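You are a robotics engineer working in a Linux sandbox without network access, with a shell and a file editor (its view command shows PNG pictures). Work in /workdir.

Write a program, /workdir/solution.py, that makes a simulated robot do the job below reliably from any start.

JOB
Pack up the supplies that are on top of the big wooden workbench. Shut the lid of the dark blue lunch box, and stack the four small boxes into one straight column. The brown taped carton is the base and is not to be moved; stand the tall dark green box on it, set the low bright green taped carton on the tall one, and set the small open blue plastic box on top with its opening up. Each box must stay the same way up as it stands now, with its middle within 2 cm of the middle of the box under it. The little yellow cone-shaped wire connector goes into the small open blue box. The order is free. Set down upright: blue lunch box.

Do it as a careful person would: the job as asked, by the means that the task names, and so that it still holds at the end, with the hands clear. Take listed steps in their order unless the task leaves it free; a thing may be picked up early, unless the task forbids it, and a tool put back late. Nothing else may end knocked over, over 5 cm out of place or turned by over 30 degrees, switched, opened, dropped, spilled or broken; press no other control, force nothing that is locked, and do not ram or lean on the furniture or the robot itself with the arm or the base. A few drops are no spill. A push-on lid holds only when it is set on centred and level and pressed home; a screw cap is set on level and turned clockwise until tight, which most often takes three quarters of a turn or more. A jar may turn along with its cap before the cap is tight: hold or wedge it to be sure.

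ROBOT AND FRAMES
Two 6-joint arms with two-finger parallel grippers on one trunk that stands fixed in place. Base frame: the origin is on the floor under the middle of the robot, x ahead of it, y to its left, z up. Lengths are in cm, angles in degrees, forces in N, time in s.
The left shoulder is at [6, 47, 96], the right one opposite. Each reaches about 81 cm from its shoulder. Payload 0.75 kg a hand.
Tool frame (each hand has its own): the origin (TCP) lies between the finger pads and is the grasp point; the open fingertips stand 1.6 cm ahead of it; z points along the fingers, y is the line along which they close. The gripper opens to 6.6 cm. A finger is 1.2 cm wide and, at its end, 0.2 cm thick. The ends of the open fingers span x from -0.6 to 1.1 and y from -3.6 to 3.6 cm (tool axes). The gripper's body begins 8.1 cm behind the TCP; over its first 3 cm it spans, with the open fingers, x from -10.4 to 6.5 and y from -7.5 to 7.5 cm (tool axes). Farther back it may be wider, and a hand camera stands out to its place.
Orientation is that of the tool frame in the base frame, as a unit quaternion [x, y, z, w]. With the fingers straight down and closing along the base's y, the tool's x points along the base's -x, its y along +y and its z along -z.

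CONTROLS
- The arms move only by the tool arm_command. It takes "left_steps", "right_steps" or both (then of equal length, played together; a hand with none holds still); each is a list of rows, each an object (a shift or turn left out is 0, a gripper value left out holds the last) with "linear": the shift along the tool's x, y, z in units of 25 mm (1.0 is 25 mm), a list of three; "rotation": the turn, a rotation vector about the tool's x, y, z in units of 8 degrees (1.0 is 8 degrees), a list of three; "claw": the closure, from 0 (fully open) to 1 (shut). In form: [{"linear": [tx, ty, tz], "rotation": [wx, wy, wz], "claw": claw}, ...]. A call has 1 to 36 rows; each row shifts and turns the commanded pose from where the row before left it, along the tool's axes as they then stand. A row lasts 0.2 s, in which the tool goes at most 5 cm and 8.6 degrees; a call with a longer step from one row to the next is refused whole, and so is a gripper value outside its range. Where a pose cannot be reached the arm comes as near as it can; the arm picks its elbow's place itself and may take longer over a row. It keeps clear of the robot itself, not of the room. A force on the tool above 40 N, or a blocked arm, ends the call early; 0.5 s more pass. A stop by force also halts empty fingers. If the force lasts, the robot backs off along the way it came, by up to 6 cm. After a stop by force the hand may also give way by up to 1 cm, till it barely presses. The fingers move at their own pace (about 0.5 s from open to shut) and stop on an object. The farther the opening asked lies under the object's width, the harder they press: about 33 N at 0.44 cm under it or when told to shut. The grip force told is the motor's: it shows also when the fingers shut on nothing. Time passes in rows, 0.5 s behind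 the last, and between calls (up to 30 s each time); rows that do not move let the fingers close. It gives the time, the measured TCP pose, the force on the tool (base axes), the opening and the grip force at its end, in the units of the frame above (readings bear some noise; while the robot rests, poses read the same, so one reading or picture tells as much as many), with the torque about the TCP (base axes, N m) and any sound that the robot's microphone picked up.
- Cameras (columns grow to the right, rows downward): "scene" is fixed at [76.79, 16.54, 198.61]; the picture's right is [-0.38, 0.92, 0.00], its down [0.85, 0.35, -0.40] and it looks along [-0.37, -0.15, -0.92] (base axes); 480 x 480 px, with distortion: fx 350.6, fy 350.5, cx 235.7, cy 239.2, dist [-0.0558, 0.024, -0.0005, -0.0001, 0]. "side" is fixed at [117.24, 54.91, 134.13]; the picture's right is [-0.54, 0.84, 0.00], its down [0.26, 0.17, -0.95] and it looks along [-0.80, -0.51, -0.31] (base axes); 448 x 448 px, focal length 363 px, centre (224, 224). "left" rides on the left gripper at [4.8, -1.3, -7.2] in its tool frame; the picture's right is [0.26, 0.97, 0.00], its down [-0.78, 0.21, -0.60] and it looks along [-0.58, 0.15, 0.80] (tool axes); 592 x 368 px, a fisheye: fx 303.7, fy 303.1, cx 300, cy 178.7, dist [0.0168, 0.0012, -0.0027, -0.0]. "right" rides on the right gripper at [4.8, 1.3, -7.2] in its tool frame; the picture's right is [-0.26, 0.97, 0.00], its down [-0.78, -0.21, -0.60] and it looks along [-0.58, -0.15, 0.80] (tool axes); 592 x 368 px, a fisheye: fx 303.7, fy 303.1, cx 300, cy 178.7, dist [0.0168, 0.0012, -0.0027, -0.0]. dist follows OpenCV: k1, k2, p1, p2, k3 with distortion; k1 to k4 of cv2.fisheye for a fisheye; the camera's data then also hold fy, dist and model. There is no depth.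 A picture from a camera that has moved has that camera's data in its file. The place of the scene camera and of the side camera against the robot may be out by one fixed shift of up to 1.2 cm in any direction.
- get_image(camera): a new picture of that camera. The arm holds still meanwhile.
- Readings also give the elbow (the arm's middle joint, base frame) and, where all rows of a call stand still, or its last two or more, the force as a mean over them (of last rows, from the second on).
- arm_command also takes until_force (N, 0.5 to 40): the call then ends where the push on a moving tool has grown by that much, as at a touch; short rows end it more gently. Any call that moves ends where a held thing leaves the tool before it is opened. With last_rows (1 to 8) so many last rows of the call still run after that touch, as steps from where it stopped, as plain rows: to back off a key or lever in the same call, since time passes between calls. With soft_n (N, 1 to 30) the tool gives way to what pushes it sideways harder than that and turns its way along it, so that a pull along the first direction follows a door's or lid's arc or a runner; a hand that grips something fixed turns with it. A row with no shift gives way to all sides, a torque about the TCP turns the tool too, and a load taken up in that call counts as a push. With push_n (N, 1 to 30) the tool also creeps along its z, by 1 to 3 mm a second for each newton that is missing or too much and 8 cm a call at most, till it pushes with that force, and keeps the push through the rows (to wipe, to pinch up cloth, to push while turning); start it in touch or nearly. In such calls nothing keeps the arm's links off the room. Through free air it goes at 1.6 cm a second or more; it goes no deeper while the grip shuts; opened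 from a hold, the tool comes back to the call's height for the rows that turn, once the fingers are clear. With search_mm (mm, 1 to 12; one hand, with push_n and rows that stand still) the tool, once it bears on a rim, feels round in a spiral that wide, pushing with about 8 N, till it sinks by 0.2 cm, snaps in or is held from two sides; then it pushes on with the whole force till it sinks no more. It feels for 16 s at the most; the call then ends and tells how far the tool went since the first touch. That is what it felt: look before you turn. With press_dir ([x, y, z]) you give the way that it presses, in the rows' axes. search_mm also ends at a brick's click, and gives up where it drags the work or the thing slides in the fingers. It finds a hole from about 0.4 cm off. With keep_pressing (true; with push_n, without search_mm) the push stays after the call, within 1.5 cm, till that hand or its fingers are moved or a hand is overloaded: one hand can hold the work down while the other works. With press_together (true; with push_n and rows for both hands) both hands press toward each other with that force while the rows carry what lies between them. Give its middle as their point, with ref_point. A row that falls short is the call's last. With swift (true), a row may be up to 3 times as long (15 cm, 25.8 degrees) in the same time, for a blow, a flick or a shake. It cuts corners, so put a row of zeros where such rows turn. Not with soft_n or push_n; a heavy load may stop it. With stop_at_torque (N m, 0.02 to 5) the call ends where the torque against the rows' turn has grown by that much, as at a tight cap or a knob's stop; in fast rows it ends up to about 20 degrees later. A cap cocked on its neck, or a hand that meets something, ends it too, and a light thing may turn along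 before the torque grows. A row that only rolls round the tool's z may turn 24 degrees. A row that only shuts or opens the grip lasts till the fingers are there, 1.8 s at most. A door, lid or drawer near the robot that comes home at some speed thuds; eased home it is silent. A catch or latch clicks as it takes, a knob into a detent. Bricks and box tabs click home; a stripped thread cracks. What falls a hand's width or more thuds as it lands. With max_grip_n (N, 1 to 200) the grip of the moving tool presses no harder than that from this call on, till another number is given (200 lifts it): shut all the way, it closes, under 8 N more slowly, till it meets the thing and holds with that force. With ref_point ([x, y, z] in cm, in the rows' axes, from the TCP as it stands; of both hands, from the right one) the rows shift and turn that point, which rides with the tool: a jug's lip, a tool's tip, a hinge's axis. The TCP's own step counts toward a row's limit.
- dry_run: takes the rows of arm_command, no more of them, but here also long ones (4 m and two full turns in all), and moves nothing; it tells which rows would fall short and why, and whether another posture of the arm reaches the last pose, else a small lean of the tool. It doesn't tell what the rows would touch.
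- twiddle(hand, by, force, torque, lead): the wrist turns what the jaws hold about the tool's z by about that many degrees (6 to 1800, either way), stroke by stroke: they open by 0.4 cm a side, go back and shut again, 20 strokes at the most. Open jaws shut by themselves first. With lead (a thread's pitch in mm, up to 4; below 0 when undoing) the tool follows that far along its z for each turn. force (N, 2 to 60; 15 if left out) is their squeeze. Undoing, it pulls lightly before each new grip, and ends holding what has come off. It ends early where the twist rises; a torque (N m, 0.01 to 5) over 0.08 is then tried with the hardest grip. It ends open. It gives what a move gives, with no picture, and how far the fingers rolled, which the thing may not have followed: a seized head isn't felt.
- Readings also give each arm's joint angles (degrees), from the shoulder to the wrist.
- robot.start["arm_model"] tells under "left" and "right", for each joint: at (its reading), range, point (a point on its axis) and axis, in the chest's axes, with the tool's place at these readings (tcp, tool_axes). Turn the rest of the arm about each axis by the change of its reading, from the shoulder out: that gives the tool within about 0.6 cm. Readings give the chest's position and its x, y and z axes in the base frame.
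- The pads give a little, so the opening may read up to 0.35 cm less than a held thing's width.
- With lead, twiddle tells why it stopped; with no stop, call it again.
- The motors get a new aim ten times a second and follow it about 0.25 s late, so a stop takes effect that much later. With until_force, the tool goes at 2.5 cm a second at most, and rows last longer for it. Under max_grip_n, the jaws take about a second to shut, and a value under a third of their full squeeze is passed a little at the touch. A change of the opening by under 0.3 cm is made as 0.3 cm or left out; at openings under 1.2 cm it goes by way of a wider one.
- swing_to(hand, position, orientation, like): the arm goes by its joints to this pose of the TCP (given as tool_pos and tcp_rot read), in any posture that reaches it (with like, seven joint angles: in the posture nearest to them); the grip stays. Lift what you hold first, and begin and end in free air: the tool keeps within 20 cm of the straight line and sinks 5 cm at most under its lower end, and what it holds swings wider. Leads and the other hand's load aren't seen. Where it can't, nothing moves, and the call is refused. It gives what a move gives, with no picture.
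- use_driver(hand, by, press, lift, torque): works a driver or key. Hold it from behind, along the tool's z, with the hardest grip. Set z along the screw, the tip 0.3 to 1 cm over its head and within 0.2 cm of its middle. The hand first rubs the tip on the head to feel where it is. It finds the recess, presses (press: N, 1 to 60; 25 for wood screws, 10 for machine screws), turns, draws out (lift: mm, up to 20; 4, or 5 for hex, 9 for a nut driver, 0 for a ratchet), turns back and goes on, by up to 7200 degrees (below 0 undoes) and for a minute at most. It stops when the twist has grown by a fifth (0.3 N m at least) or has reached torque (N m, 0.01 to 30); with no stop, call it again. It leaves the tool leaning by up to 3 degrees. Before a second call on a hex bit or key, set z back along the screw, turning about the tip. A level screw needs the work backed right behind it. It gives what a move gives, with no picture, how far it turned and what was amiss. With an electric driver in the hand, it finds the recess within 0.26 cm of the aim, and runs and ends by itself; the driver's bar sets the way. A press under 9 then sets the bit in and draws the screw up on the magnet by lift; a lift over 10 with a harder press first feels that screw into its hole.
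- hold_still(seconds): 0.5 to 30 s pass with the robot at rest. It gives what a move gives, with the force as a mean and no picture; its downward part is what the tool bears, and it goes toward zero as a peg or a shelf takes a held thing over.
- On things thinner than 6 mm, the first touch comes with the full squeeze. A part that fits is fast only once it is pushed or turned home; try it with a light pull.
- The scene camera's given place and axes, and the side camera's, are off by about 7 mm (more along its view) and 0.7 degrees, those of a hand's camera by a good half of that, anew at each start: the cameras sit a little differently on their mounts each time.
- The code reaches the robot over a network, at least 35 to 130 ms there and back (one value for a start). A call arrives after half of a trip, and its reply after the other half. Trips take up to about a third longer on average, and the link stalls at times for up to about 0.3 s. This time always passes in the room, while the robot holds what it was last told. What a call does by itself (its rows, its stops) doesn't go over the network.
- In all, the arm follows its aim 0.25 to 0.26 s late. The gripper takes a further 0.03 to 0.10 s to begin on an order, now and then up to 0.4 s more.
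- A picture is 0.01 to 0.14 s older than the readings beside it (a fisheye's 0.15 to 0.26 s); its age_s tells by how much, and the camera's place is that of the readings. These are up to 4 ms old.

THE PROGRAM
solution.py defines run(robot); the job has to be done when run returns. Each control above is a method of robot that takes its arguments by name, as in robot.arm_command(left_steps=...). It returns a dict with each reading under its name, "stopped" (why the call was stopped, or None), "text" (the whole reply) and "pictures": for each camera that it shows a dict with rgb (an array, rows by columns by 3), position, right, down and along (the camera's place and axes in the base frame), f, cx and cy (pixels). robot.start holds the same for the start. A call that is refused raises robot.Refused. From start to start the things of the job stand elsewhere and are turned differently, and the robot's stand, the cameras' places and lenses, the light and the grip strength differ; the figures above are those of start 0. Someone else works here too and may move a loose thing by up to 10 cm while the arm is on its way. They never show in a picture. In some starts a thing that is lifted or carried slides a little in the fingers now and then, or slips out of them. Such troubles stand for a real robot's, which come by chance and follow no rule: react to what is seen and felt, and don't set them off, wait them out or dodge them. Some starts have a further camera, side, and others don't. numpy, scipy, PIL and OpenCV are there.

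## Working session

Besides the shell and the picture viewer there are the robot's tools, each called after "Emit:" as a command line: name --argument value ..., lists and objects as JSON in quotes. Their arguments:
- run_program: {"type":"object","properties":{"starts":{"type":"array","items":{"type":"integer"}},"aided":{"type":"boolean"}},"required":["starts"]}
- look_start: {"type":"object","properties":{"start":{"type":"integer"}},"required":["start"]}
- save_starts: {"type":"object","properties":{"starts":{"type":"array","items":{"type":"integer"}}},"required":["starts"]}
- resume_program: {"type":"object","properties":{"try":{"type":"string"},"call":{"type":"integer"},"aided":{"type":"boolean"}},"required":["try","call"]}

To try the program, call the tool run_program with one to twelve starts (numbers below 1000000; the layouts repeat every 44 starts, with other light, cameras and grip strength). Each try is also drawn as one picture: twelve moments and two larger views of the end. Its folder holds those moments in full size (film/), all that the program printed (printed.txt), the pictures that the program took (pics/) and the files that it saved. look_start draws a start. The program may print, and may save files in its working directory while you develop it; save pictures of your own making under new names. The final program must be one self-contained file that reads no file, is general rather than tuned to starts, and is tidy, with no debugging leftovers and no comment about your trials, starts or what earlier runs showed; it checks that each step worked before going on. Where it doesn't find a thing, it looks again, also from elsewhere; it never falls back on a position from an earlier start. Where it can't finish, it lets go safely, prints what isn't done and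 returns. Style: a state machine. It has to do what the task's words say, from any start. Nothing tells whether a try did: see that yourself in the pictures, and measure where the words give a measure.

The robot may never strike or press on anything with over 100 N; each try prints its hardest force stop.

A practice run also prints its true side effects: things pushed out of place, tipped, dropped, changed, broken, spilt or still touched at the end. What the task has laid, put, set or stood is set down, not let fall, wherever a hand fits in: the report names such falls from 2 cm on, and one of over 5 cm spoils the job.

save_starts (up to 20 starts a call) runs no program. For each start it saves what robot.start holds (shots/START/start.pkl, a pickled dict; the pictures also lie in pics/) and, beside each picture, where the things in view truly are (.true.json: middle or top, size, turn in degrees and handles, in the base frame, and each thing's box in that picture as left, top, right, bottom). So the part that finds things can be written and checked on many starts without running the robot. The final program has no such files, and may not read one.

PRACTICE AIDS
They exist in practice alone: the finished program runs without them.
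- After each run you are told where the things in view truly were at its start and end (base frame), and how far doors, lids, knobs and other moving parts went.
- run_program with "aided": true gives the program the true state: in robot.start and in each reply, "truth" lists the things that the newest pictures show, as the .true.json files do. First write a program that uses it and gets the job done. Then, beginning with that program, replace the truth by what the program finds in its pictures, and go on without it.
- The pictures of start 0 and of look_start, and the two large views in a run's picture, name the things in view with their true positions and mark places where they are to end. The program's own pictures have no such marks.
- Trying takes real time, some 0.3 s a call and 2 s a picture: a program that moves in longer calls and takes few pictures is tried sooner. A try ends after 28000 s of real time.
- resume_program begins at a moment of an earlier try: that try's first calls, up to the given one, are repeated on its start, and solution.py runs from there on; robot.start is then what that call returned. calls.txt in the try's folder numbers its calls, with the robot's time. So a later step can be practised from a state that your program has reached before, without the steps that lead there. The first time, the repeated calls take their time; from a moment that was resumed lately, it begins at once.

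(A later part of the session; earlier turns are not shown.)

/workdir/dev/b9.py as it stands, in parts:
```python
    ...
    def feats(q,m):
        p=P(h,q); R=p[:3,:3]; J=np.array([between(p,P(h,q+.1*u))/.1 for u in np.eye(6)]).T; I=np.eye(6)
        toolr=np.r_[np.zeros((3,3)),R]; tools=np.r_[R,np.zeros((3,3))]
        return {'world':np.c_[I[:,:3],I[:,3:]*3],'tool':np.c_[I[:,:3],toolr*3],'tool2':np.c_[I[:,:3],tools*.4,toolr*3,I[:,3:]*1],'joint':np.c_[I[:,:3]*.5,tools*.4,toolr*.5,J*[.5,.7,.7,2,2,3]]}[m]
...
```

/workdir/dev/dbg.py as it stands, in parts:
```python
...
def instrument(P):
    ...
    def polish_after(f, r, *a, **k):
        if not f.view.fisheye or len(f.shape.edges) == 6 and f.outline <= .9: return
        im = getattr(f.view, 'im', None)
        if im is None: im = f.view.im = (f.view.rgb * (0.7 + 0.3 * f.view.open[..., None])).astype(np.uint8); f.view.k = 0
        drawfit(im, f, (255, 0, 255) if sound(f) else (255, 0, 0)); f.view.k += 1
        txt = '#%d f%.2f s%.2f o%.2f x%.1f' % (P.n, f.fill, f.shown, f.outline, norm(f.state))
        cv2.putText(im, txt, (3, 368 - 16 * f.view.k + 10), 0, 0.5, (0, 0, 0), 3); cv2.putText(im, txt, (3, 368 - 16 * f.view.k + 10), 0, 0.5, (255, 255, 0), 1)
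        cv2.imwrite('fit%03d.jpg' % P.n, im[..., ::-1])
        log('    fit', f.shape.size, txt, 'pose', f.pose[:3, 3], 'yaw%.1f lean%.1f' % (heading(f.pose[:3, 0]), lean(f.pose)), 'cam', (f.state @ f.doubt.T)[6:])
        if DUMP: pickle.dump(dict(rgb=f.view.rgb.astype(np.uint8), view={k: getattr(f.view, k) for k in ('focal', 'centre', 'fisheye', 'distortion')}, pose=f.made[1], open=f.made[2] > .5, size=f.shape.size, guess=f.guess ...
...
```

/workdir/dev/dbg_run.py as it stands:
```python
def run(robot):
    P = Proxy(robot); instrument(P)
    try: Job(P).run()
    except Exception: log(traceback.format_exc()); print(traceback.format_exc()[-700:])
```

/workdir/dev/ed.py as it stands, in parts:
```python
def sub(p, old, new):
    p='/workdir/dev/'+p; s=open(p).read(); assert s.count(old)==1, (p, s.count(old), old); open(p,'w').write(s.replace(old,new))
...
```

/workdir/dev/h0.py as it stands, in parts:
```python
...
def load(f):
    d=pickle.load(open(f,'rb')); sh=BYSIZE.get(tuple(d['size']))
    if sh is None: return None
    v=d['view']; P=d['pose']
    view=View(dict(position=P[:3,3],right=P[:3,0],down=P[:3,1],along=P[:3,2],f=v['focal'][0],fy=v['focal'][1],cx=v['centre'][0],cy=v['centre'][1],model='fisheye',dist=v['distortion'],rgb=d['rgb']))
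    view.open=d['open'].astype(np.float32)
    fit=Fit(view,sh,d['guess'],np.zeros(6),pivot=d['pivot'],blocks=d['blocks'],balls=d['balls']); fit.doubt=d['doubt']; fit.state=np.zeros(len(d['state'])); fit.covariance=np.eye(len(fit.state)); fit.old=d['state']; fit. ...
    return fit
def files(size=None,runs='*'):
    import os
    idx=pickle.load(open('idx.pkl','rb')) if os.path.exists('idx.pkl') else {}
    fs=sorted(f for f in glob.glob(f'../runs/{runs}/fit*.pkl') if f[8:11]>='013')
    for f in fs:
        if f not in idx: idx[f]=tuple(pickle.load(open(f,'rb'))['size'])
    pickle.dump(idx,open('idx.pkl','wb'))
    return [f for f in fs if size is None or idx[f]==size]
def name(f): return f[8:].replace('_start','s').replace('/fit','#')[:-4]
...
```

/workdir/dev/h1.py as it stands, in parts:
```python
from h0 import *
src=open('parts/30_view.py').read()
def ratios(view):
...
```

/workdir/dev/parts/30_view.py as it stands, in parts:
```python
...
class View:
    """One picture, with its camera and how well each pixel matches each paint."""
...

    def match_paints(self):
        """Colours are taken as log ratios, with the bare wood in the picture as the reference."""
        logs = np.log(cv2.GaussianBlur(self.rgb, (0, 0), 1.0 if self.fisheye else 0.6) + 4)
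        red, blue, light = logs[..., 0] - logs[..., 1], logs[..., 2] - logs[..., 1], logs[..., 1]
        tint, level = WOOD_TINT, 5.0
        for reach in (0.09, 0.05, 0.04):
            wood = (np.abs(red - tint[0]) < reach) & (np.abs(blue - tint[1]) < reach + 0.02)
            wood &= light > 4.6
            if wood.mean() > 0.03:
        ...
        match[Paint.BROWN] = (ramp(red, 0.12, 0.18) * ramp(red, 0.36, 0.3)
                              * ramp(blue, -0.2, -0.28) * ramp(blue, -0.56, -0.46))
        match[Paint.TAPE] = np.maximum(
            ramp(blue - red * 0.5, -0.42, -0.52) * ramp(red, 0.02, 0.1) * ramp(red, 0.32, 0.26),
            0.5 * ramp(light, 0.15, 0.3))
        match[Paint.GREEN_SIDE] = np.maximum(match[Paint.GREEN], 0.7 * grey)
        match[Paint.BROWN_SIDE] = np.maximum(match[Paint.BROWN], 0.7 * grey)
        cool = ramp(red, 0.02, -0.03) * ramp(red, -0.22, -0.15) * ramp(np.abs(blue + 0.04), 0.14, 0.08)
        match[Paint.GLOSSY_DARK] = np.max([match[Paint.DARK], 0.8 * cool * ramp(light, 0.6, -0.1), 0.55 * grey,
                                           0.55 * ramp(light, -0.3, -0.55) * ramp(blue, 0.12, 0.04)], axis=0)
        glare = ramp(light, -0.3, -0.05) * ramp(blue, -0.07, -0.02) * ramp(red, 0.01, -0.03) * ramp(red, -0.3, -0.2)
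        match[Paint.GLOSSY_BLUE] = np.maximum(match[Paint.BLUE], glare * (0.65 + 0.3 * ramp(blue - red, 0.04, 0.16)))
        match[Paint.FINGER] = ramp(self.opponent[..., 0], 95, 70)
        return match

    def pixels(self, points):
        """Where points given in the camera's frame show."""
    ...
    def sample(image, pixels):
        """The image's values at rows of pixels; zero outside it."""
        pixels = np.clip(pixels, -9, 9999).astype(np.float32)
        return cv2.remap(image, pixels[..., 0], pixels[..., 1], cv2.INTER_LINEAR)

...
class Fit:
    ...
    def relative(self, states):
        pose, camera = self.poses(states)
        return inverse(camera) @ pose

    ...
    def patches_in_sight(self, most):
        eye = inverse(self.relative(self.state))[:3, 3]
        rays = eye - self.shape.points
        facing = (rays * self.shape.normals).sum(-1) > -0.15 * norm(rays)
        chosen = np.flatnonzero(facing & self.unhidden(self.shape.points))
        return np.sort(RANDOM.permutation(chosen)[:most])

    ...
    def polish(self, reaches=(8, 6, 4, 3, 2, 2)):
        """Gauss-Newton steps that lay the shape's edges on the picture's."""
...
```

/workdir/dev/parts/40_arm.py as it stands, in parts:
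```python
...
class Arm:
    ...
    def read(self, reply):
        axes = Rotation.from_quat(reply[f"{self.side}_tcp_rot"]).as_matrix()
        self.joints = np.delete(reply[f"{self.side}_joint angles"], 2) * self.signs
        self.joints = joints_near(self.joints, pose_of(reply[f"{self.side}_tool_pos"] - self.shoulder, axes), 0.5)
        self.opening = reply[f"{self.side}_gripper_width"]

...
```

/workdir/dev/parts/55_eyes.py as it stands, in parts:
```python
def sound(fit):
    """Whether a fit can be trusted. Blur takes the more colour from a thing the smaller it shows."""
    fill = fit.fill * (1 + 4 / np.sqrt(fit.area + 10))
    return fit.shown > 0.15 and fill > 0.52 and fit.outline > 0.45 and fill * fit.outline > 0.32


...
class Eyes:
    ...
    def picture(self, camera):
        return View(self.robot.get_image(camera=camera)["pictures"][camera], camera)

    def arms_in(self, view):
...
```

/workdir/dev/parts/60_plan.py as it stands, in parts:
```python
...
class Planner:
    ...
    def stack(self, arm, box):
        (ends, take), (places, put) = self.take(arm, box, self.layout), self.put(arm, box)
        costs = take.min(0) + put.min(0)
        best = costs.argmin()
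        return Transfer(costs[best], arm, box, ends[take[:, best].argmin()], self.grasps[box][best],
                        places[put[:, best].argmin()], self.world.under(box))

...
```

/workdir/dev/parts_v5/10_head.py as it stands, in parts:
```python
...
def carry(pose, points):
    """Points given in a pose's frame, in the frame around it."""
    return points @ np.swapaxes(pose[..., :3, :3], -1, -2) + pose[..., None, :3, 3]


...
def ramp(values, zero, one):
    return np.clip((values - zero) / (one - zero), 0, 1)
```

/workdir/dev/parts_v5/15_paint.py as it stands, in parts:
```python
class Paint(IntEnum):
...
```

```bash
cd /workdir/dev; cat h0.py; cat > h8.py <<'E'
from h0 import *
import inspect
src=''.join(open('parts/30_view.py').read().split('    def match_paints(self):')[1].split('        grey =')[0])
exec('def feats(self):'+src.replace('\n        ','\n    ')+'    return red,blue,light\n')
rows=[]
for f in files((8.5,6,15),'*'):
    ft=load(f); ft.state=ft.old; ft.polish((2,))
    if ft.outline<.7: continue
    rel=ft.relative(ft.state); ch=ft.patches_in_sight(None); px=ft.view.pixels(carry(rel,ft.shape.points[ch]))[None]
    ok=ft.view.sample(ft.view.open,px)[0]>.99
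    v=np.stack([ft.view.sample(a,px)[0] for a in feats(ft.view)]+[ft.view.sample(ft.view.matches[Paint.GLOSSY_DARK],px)[0]],-1)[ok]
    rows.append((ft.fill,name(f),v))
rows.sort(key=lambda r:r[0]); print(len(rows))
for fill,n,v in rows[:16]:
    b=v[v[:,3]<.5]; print('%.2f'%fill,n,len(b),len(v),np.percentile(b[:,:3],[10,50,90],axis=0).T.round(2).tolist() if len(b) else '')
E
python3 h8.py
```

```text
from vis import *
import re
np.set_printoptions(linewidth=200,suppress=True,precision=2)
BYSIZE={tuple(s.size):s for s in SHAPES.values()}; BYSIZE[(2.4,1.5,2.4)]=winged_cone()
def load(f):
    d=pickle.load(open(f,'rb')); sh=BYSIZE.get(tuple(d['size']))
    if sh is None: return None
    v=d['view']; P=d['pose']
    view=View(dict(position=P[:3,3],right=P[:3,0],down=P[:3,1],along=P[:3,2],f=v['focal'][0],fy=v['focal'][1],cx=v['centre'][0],cy=v['centre'][1],model='fisheye',dist=v['distortion'],rgb=d['rgb']))
    view.open=d['open'].astype(np.float32)
    fit=Fit(view,sh,d['guess'],np.zeros(6),pivot=d['pivot'],blocks=d['blocks'],balls=d['balls']); fit.doubt=d['doubt']; fit.state=np.zeros(len(d['state'])); fit.covariance=np.eye(len(fit.state)); fit.old=d['state']; fit.file=f
    return fit
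def files(size=None,runs='*'):
    import os
    idx=pickle.load(open('idx.pkl','rb')) if os.path.exists('idx.pkl') else {}
    fs=sorted(f for f in glob.glob(f'../runs/{runs}/fit*.pkl') if f[8:11]>='013')
    for f in fs:
        if f not in idx: idx[f]=tuple(pickle.load(open(f,'rb'))['size'])
    pickle.dump(idx,open('idx.pkl','wb'))
    return [f for f in fs if size is None or idx[f]==size]
def name(f): return f[8:].replace('_start','s').replace('/fit','#')[:-4]
def scatter(x,y,cols,xr,yr,xl,yl,size=480):
    im=np.full((size,size,3),255,np.uint8); f=lambda v,r:((np.asarray(v)-r[0])/(r[1]-r[0])*(size-1)).astype(int)
    for r,ax in((xr,0),(yr,1)):
        st=.1 if r[1]-r[0]<1.3 else .5
        for t in np.arange(np.ceil(r[0]/st)*st,r[1],st):
            p=int(f(t,r))
            if ax==0: cv2.line(im,(p,0),(p,size),(220,220,220)); cv2.putText(im,'%.1f'%t,(p-10,size-4),0,.35,(0,0,0))
            else: cv2.line(im,(0,size-1-p),(size,size-1-p),(220,220,220)); cv2.putText(im,'%.1f'%t,(2,size-1-p),0,.35,(0,0,0))
    for a,b,c in zip(f(x,xr),f(y,yr),cols): cv2.circle(im,(int(a),size-1-int(b)),2,c,-1)
    cv2.putText(im,xl+' / '+yl,(40,14),0,.5,(0,0,0)); return im
811
0.38 035s37#790_1 284 549 [[-0.23, -0.21, -0.19], [0.06, 0.07, 0.08], [-0.36, -0.19, -0.12]]
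0.42 035s37#164_2 217 390 [[-0.26, -0.24, -0.21], [0.05, 0.07, 0.09], [-0.74, -0.55, -0.32]]
0.42 035s37#164_1 217 390 [[-0.26, -0.24, -0.21], [0.05, 0.07, 0.09], [-0.74, -0.55, -0.32]]
0.46 035s37#976_4 253 541 [[-0.4, -0.24, -0.22], [-0.1, 0.06, 0.07], [-0.54, -0.38, -0.23]]
0.47 035s37#388_1 259 549 [[-0.24, -0.15, -0.0], [-0.15, 0.06, 0.07], [-0.47, -0.24, 0.21]]
0.49 035s37#581_1 182 549 [[-0.24, -0.22, -0.1], [0.05, 0.06, 0.08], [-0.53, -0.33, 0.18]]
0.54 035s37#792_1 146 549 [[-0.26, -0.24, -0.22], [0.05, 0.06, 0.07], [-0.66, -0.53, -0.44]]
0.55 034s16#089_2 10 232 [[0.04, 0.04, 0.05], [-0.2, -0.18, -0.17], [-0.25, -0.23, -0.19]]
0.55 029s4#436_1 0 174 
0.55 034s16#086_1 10 224 [[0.03, 0.04, 0.05], [-0.21, -0.19, -0.18], [-0.37, -0.32, -0.24]]
0.55 034s16#093_1 0 201 
0.55 029s4#438_1 0 192 
0.58 035s37#390_1 118 549 [[-0.25, -0.16, -0.01], [-0.17, 0.05, 0.07], [-0.6, -0.36, -0.05]]
0.58 035s37#583_1 103 549 [[-0.25, -0.2, -0.02], [-0.15, 0.05, 0.07], [-0.58, -0.39, -0.13]]
0.63 023s20#476_1 93 549 [[-0.06, -0.05, 0.04], [-0.14, 0.03, 0.03], [-0.3, 0.26, 0.32]]
0.64 035s34#358_3 4 479 [[-0.01, 0.06, 0.13], [-0.18, -0.16, -0.07], [-0.33, -0.19, -0.12]]
```

```bash
cd /workdir/dev; python3 - <<'E'
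from ed import *
sub('parts/30_view.py','''        match[Paint.GLOSSY_DARK] = np.max([match[Paint.DARK], 0.8 * cool * ramp(light, 0.6, -0.1), 0.55 * grey,
                                           0.55 * ramp(light, -0.3, -0.55) * ramp(blue, 0.12, 0.04)], axis=0)
''','''        teal = ramp(red, -0.04, -0.1) * ramp(red, -0.35, -0.28) * ramp(np.abs(blue), 0.16, 0.1)
        match[Paint.GLOSSY_DARK] = np.max([match[Paint.DARK], 0.8 * cool * ramp(light, 0.6, -0.1),
                                           0.8 * teal * ramp(light, 0.15, -0.15), 0.55 * grey,
                                           0.55 * ramp(light, -0.3, -0.55) * ramp(blue, 0.12, 0.04)], axis=0)
''')
sub('parts/55_eyes.py','''    return fit.shown > 0.15 and fill > 0.52 and fit.outline > 0.45 and fill * fit.outline > 0.32
''','''    least_fill = 0.35 if fit.outline > 0.8 and fit.area > 2000 else 0.52
    return fit.shown > 0.15 and fill > least_fill and fit.outline > 0.45 and fill * fit.outline > 0.32
''')
sub('parts/55_eyes.py','''        return View(self.robot.get_image(camera=camera)["pictures"][camera], camera)
''','''        reply = self.robot.get_image(camera=camera)
        for arm in self.world.arms:  # an arm at rest may creep
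            arm.read(reply)
        return View(reply["pictures"][camera], camera)
''')
E
cat > h8.py <<'E'
from h0 import *
src=''.join(open('parts/30_view.py').read().split('    def match_paints(self):')[1].split('        grey =')[0])
exec('def feats(self):'+src.replace('\n        ','\n    ')+'    return red,blue,light\n')
for size in eval(sys.argv[1]):
  rows=[]
  for f in files(size,'0[23]*'):
    ft=load(f); ft.state=ft.old; ft.polish((2,))
    if ft.outline<.6: continue
    rel=ft.relative(ft.state); ch=ft.patches_in_sight(None); px=ft.view.pixels(carry(rel,ft.shape.points[ch]))[None]
    ok=ft.view.sample(ft.view.open,px)[0]>.99
    m=np.array([ft.view.sample(a,px)[0] for a in ft.view.matches])[ft.shape.paints[ch],np.arange(len(ch))]
    v=np.stack([ft.view.sample(a,px)[0] for a in feats(ft.view)]+[m],-1)[ok]
    rows.append((ft.fill,name(f),v,ft.outline))
  rows.sort(key=lambda r:r[0]); print(size,len(rows))
  for fill,n,v,o in rows[:9]:
    b=v[v[:,3]<.5]; print('%.2f o%.2f'%(fill,o),n,len(b),len(v),np.percentile(b[:,:3],[10,50,90],axis=0).T.round(2).tolist() if len(b) else '')
E
python3 -c "
from h0 import *; files()"; python3 h8.py "[(8.5,6,15),(11,7,6)]" > /tmp/a.txt & python3 h8.py "[(9,5,4),(9.5,5.7,7)]"; wait; cat /tmp/a.txt
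```

```text
(9, 5, 4) 670
0.57 o0.96 035s37#248_1 95 407 [[-0.04, 0.02, 0.03], [-0.37, -0.34, -0.3], [0.04, 0.15, 0.16]]
0.60 o0.90 035s41#256_1 65 220 [[0.07, 0.12, 0.14], [-0.36, -0.26, -0.18], [0.02, 0.14, 0.28]]
0.62 o0.65 033s1#229_1 112 319 [[-0.44, -0.42, 0.05], [-0.4, 0.3, 0.31], [-0.71, -0.65, -0.45]]
0.62 o0.86 035s41#263_1 65 225 [[0.09, 0.13, 0.14], [-0.37, -0.28, -0.2], [-0.05, 0.05, 0.18]]
0.63 o0.66 035s37#421_2 87 161 [[-0.19, -0.11, -0.06], [-0.19, -0.11, 0.09], [-0.57, -0.06, 0.1]]
0.65 o0.96 031s1#184_1 93 319 [[0.05, 0.12, 0.14], [-0.36, -0.31, -0.25], [-0.14, 0.06, 0.17]]
0.66 o0.69 035s37#608_1 95 179 [[-0.17, -0.09, -0.07], [-0.24, -0.15, 0.08], [-0.66, -0.04, 0.05]]
0.67 o0.79 033s14#294_1 122 319 [[-0.07, 0.05, 0.11], [-0.35, -0.27, -0.18], [-0.3, -0.1, 0.18]]
0.67 o0.74 035s37#618_2 107 207 [[-0.27, -0.16, -0.12], [-0.16, -0.1, 0.09], [-0.52, 0.05, 0.11]]
(9.5, 5.7, 7) 841
0.51 o0.94 034s16#390_1 75 244 [[-0.33, -0.28, -0.1], [-0.02, 0.0, 0.08], [-0.33, 0.3, 0.33]]
0.63 o0.63 031s2#623_1 69 322 [[0.05, 0.11, 0.13], [-0.28, -0.26, -0.11], [-0.7, -0.19, -0.02]]
0.65 o1.00 034s16#409_6 69 395 [[-0.35, -0.31, -0.14], [0.01, 0.01, 0.04], [-0.12, 0.21, 0.22]]
0.65 o0.69 031s2#620_1 65 327 [[-0.03, 0.11, 0.12], [-0.28, -0.24, -0.04], [-0.66, -0.2, -0.02]]
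0.72 o0.82 031s2#730_1 45 311 [[-0.05, 0.11, 0.14], [-0.29, -0.25, -0.01], [-0.75, -0.34, -0.09]]
0.79 o0.87 031s2#827_1 24 180 [[-0.08, 0.09, 0.14], [-0.27, -0.19, 0.03], [-1.15, -0.66, -0.05]]
0.80 o0.74 031s2#883_1 36 308 [[-0.08, 0.08, 0.13], [-0.27, -0.16, 0.06], [-0.77, -0.3, -0.13]]
0.82 o0.74 029s49#372_1 79 236 [[-0.11, -0.04, 0.04], [-0.09, 0.01, 0.1], [-1.52, -0.9, -0.4]]
0.82 o0.75 031s2#880_1 21 286 [[0.02, 0.11, 0.12], [-0.26, -0.23, 0.03], [-0.71, -0.3, -0.13]]
(8.5, 6, 15) 736
0.49 o0.63 031s12#1324_1 115 299 [[-0.21, 0.14, 0.32], [-0.35, -0.16, 0.27], [-0.67, -0.33, 0.08]]
0.55 o0.98 034s16#089_2 10 232 [[0.04, 0.04, 0.05], [-0.2, -0.18, -0.17], [-0.25, -0.23, -0.19]]
0.55 o1.00 029s4#436_1 0 174 
0.55 o1.00 034s16#086_1 10 224 [[0.03, 0.04, 0.05], [-0.21, -0.19, -0.18], [-0.37, -0.32, -0.24]]
0.55 o0.98 034s16#093_1 0 201 
0.55 o1.00 029s4#438_1 0 192 
0.63 o0.95 023s20#476_1 93 549 [[-0.06, -0.05, 0.04], [-0.14, 0.03, 0.03], [-0.3, 0.26, 0.32]]
0.64 o0.94 035s34#358_3 4 479 [[-0.01, 0.06, 0.13], [-0.18, -0.16, -0.07], [-0.32, -0.19, -0.12]]
0.64 o0.92 034s30#142_1 3 419 [[0.04, 0.04, 0.05], [-0.15, -0.13, -0.12], [-0.11, -0.08, -0.06]]
(11, 7, 6) 182
0.60 o0.92 031s8#233_1 227 394 [[0.1, 0.13, 0.15], [-0.28, -0.22, -0.19], [-0.63, -0.39, -0.15]]
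0.61 o0.66 029s4#327_2 109 491 [[-0.06, 0.13, 0.15], [-0.33, -0.25, -0.12], [-0.99, -0.42, -0.05]]
0.63 o0.62 034s21#316_1 79 449 [[-0.07, 0.12, 0.15], [-0.27, -0.22, -0.07], [-0.78, -0.3, -0.06]]
0.63 o0.67 029s4#542_1 73 431 [[-0.01, 0.14, 0.15], [-0.33, -0.25, -0.14], [-0.92, -0.44, -0.09]]
0.63 o0.62 034s21#316_2 81 449 [[-0.07, 0.12, 0.15], [-0.27, -0.23, -0.07], [-0.78, -0.31, -0.06]]
0.63 o0.96 031s8#103_1 184 581 [[0.14, 0.15, 0.15], [-0.38, -0.27, -0.26], [-0.13, -0.01, 0.09]]
0.64 o0.69 029s4#542_2 65 428 [[-0.01, 0.14, 0.15], [-0.35, -0.25, -0.15], [-0.91, -0.43, -0.09]]
0.64 o0.69 031s8#238_1 118 490 [[0.05, 0.12, 0.17], [-0.33, -0.24, -0.15], [-1.07, -0.44, -0.13]]
0.64 o0.76 029s4#373_1 82 474 [[0.04, 0.13, 0.15], [-0.34, -0.24, -0.15], [-0.87, -0.38, -0.01]]
```

```bash
cd /workdir/dev; ls; cat mk.sh; wc -l parts/*
```

```text
a.png
a1.py
a2.py
a3.py
a4.py
a5.py
a6.py
a7.py
a8.py
b.png
b1.py
b2.py
b3.py
b4.py
b5.py
b6.py
b7.py
b8.py
b9.py
c.png
c1.py
c10.py
c2.py
c3.py
c4.py
c5.py
c6.py
c7.py
c8.py
c9.py
cam.py
core0.py
cstat.py
dbg.py
dbg_run.py
e1.py
e2.py
e3.py
e4.py
ed.py
f1.py
g1.py
g2.py
g7.py
h0.py
h1.npy
h1.py
h2.py
h3.py
h4.py
h5.py
h6.py
h7.py
h8.py
idx.pkl
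k1.py
k2.py
k3.py
k4.py
k5.py
kin.py
lay.py
lg.sh
m1.png
m2.png
m3.png
mk.sh
mont.py
p0.txt
p1.txt
p2.txt
parts
parts_v1
parts_v2
parts_v3
parts_v4
parts_v5
pm.py
summ.py
td.py
vis.py
x1.py
x2.py
x3.py
x4.py
x5.py
x6.py
x7.py
x8.py
x9.py
z1.png
zoom.py
#!/bin/bash
# mk.sh [experiment]  -> solution.py with debug tail
cd /workdir/dev; if [ -n "$1" ]; then cat parts/[1-8]*.py dbg.py $1 > ../solution.py; else cat parts/*.py dbg.py dbg_run.py > ../solution.py; fi; python3 -m py_compile ../solution.py && wc -l ../solution.py
   116 parts/10_head.py
    15 parts/15_paint.py
   149 parts/20_shapes.py
   295 parts/30_view.py
   331 parts/40_arm.py
   122 parts/50_world.py
   189 parts/55_eyes.py
   375 parts/60_plan.py
   144 parts/65_route.py
   262 parts/70_skills.py
   172 parts/80_job.py
  2170 total
```

```bash
cd /workdir/dev; cat parts/10_head.py parts/15_paint.py parts/20_shapes.py
```

```text
"""Shut the lunch box, put the wire connector into the open box and stack the four boxes.

The scene camera gives the layout. A hand's own camera lines its fingers up with what it grips,
and the other hand's camera watches each box on to the column. Boxes that the stacking arm
cannot reach are passed to it by way of the bench.

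Lengths are in cm, angles in degrees, forces in N. A pose is a 4 x 4 matrix in the base frame.
"""
import contextlib
import copy
import itertools
from collections import Counter
from dataclasses import dataclass
from enum import Enum, IntEnum, auto

import cv2
import numpy as np
from scipy.linalg import block_diag
from scipy.spatial.transform import Rotation

BENCH = 90.0
WORK_AREA = ((40.0, 82.0), (-64.0, 66.0))
CLUTTER_X = 77.0
X, Y, Z = np.eye(3)
RANDOM = np.random.default_rng(0)


class Trouble(Exception):
    """A step did not work out."""


class Stopped(Trouble):
    """The robot ended a move early."""


# ---------------------------------------------------------------------------------- geometry

def turn(axis, degrees):
    """Rotation matrices about axis 0, 1 or 2."""
    angle = np.radians(np.asarray(degrees, float))
    i, j = (axis + 1) % 3, (axis + 2) % 3
    matrix = np.zeros(angle.shape + (3, 3))
    matrix[..., axis, axis] = 1
    matrix[..., i, i] = matrix[..., j, j] = np.cos(angle)
    matrix[..., j, i], matrix[..., i, j] = np.sin(angle), -np.sin(angle)
    return matrix


def pose_of(position=(0, 0, 0), axes=np.eye(3)):
    position = np.asarray(position, float)
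    pose = np.zeros(np.broadcast_shapes(position.shape[:-1], axes.shape[:-2]) + (4, 4))
    pose[..., :3, :3], pose[..., :3, 3], pose[..., 3, 3] = axes, position, 1
    return pose


def inverse(pose):
    axes = np.swapaxes(pose[..., :3, :3], -1, -2)
    return pose_of(-(axes @ pose[..., :3, 3:])[..., 0], axes)


def carry(pose, points):
    """Points given in a pose's frame, in the frame around it."""
    return points @ np.swapaxes(pose[..., :3, :3], -1, -2) + pose[..., None, :3, 3]


def shifted(pose, shift):
    return pose_of(shift) @ pose


def twist(values, pivot):
    """The motion by a shift and a rotation vector (six values) about a pivot."""
    axes = Rotation.from_rotvec(values[..., 3:].reshape(-1, 3), degrees=True).as_matrix()
    axes = axes.reshape(values.shape[:-1] + (3, 3))
    return pose_of(values[..., :3] + pivot - axes @ pivot, axes)


def between(start, end):
    """The shift and the rotation vector, in base axes, from one pose to another."""
    turned = Rotation.from_matrix(end[:3, :3] @ start[:3, :3].T).as_rotvec(degrees=True)
    return np.r_[end[:3, 3] - start[:3, 3], turned]


def wrap(angle, period=360):
    return (angle + period / 2) % period - period / 2


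def heading(vector):
    return np.degrees(np.arctan2(vector[..., 1], vector[..., 0]))


def lean(pose):
    return np.degrees(np.arccos(np.clip(pose[..., 2, 2], -1, 1)))


def norm(vectors):
    return np.sqrt((np.asarray(vectors) ** 2).sum(-1))


def grid(*ranges):
    return np.stack(np.meshgrid(*ranges, indexing="ij"), -1).reshape(-1, len(ranges))


def cells(length, spacing):
    """The middles of equal cells that fill a length centred on zero."""
    count = max(1, round(length / spacing))
    return (np.arange(count) + 0.5) * length / count - length / 2


def resampled(rows, places, new_places):
    return np.transpose([np.interp(new_places, places, column) for column in rows.T])


def ramp(values, zero, one):
    return np.clip((values - zero) / (one - zero), 0, 1)


class Paint(IntEnum):
    BLUE = 0
    NAVY = 1
    GREEN = 2
    DARK = 3
    YELLOW = 4
    BROWN = 5
    TAPE = 6
    GREEN_SIDE = 7
    BROWN_SIDE = 8
    GLOSSY_DARK = 9
    GLOSSY_BLUE = 10
    FINGER = 11


# ------------------------------------------------------------------------------------ shapes

@dataclass
class Edge:
    """A straight edge, where two faces meet or where two paints meet on one face."""
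    middle: np.ndarray
    half: np.ndarray
    faces: tuple
    paint: Paint
    inward: np.ndarray
    radius: float = 0.0
    crease_shift: np.ndarray = 0.0


class Shape:
    """What a camera sees of a thing: small coloured patches of its surface, and its edges."""

    def __init__(self, size):
        self.size = np.array(size, float)
        self.points, self.normals = np.zeros((0, 3)), np.zeros((0, 3))
        self.areas, self.paints = np.zeros(0), np.zeros(0, int)
        self.edges = []

    def add_patches(self, points, normals, area, paints):
        count = len(points)
        self.points = np.r_[self.points, points]
        self.normals = np.r_[self.normals, np.broadcast_to(normals, (count, 3))]
        self.areas = np.r_[self.areas, np.broadcast_to(area, count)]
        self.paints = np.r_[self.paints, np.broadcast_to(paints, count)]

    def add_block(self, size, paint_at, spacing, pose=np.eye(4)):
        """The six faces of a block; paint_at(points, normal) tells their colours."""
        size = np.array(size, float)
        for axis, side in itertools.product(range(3), (-1, 1)):
            ranges = [cells(length, spacing) for length in size]
            ranges[axis] = [side * size[axis] / 2]
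            points, normal = grid(*ranges), side * np.eye(3)[axis]
            self.add_patches(carry(pose, points), pose[:3, :3] @ normal,
                             size.prod() / size[axis] / len(points), paint_at(points, normal))

    def add_prism(self, ring, height, paint, spacing, pose, taper=1.0):
        """A solid on a convex ring of floor points; its top is the ring shrunk to `taper`."""
        low, high = carry(pose, ring), carry(pose, ring * taper + Z * height)
        axis, foot, head = pose[:3, 2], low.mean(0), high.mean(0)
        sides = np.cross(np.roll(low, -1, 0) - low, high - low)
        normals = sides / norm(sides)[:, None]
        for i, j in zip(range(-1, len(ring) - 1), range(len(ring))):
            length = norm(low[j] - low[i])
            for near, far, normal in (((low[i], low[j]), (high[i], high[j]), normals[i]),
                                      ((low[i], low[j]), (foot, foot), -axis),
                                      ((high[i], high[j]), (head, head), axis)):
                depth = norm(np.cross(far[0] - near[0], near[1] - near[0])) / norm(near[1] - near[0])
                u, v = grid(cells(1, spacing / length) + 0.5, cells(1, spacing / depth) + 0.5).T[..., None]
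                points = (1 - v) * (near[0] + u * (near[1] - near[0])) + v * (far[0] + u * (far[1] - far[0]))
                widths = (1 - v[:, 0]) * norm(near[1] - near[0]) + v[:, 0] * norm(far[1] - far[0])
                self.add_patches(points, normal, widths * depth / len(points), paint)
            for a, b, other, radius in ((low[i], low[j], -axis, 0), (high[i], high[j], axis, 0),
                                        (low[j], high[j], normals[j], 1e-6)):
                self.edges.append(Edge((a + b) / 2, (b - a) / 2, (normals[i], other), paint,
                                       -normals[i] - other, radius))

    def add_outline(self, paint, corner=0.0, wall=0.0):
        """The twelve edges; upright ones may be rounded, and an open top has walls."""
        for axis, a, b in itertools.product(range(3), (-1, 1), (-1, 1)):
            along, first, second = np.roll(np.eye(3), -axis, 0) * [[1], [a], [b]]
            outward = first + second
            self.edges.append(Edge(outward * self.size / 2, along * (self.size / 2 - corner),
                                   (first, second), paint, -outward, corner * (axis == 2),
                                   -wall * (outward - Z) * (outward[2] > 0)))


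def plain_box(size, paint, corner, wall=0.0):
    shape = Shape(size)
    shape.add_block(size, lambda points, normal: paint, 0.7)
    shape.add_outline(paint, corner, wall)
    return shape


def taped_carton(size, paint, labelled, tape_width, tape_drop):
    """Tape runs along the top and down both ends; either long side may bear the label."""
    length, _, height = size

    def paint_at(points, normal):
        taped = (np.abs(points[:, 1]) < tape_width / 2) & (points[:, 2] > height / 2 - tape_drop)
        return np.where(taped, Paint.TAPE, labelled if normal[1] else paint)

    shape = Shape(size)
    shape.add_block(size, paint_at, 0.55)
    shape.add_outline(paint)
    for side in (-1, 1):
        across = side * Y * tape_width / 2
        shape.edges.append(Edge(across + Z * height / 2, X * length / 2, (Z,), paint, side * Y))
        for end in (-X, X):
            middle = end * length / 2 + across + Z * (height - tape_drop) / 2
            shape.edges.append(Edge(middle, Z * tape_drop / 2, (end,), paint, side * Y))
        middle = side * X * length / 2 + Z * (height / 2 - tape_drop)
        shape.edges.append(Edge(middle, Y * tape_width / 2, (side * X,), paint, -Z))
    return shape


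def rounded(length, width, radius, steps):
    """The ring of floor points of a rectangle with round corners, anticlockwise."""
    return np.array([turn(2, 90 * corner + angle) @ X * radius
                     + np.sign(turn(2, 90 * corner + 45) @ X) * [length / 2 - radius, width / 2 - radius, 0]
                     for corner in range(4) for angle in cells(90, 90 / steps) + 45])


def winged_cone(lying_towards=None):
    """The connector, on its wide end or on its side with its tip towards a heading."""
    shape, frame = Shape((2.4, 1.5, 2.4)), np.eye(4)
    if lying_towards is not None:
        frame = pose_of(-0.6 * Z, turn(2, lying_towards) @ turn(1, 98) @ turn(2, 90))
    shape.add_prism(rounded(1.5, 1.5, 0.75, 3), 2.4, Paint.YELLOW, 0.2, frame @ pose_of(-1.2 * Z), 0.55)
    for side in (-1, 1):
        shape.add_block((0.52, 0.2, 1.0), lambda points, normal: Paint.YELLOW, 0.2,
                        frame @ pose_of((side * 0.94, 0, -0.45)))
    return shape


def fingertips(opening):
    """The outline of the fingers' ends as the hand's own camera sees it, in the tool frame."""
    shape = Shape((2.6, opening, 2.8))
    for side in (-1, 1):
        corners = (np.array([(1.39, 1.31, -1.2), (0.81, 0.16, 1.6), (0.81, 0, 1.6), (-0.17, 0, 1.6),
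                             (-1.18, 0.28, -1.2)]) + Y * opening / 2) * [1, side, 1]
        shape.add_patches(corners.mean(0)[None], X - Z, 1.0, Paint.FINGER)
        for a, b in corners[[(0, 1), (2, 3), (3, 4)], :]:
            shape.edges.append(Edge((a + b) / 2, (b - a) / 2, (X - Z,), Paint.FINGER,
                                    corners.mean(0) - (a + b) / 2))
    return shape


LUNCH_BOX_SIZE = np.array([13.9, 21.1, 4.3])
LID_THICKNESS = 2.4
HINGE = np.array([-7.1, 0.0, 2.25])


def lid_pose(angle):
    """The lid's frame in the lunch box's: its origin is the middle of the lid's underside."""
    return pose_of(HINGE, turn(1, -angle)) @ pose_of(-HINGE * X)


def lunch_box(angle):
    shape = Shape(LUNCH_BOX_SIZE)
    ring = rounded(*LUNCH_BOX_SIZE[:2] + 0.4, 2.2, 2)
    shape.add_prism(ring, LUNCH_BOX_SIZE[2], Paint.NAVY, 1.2, pose_of(LUNCH_BOX_SIZE * Z / 2, turn(0, 180)), 0.9)
    shape.add_prism(ring, LID_THICKNESS, Paint.NAVY, 1.2, lid_pose(angle), 0.92)
    return shape
```

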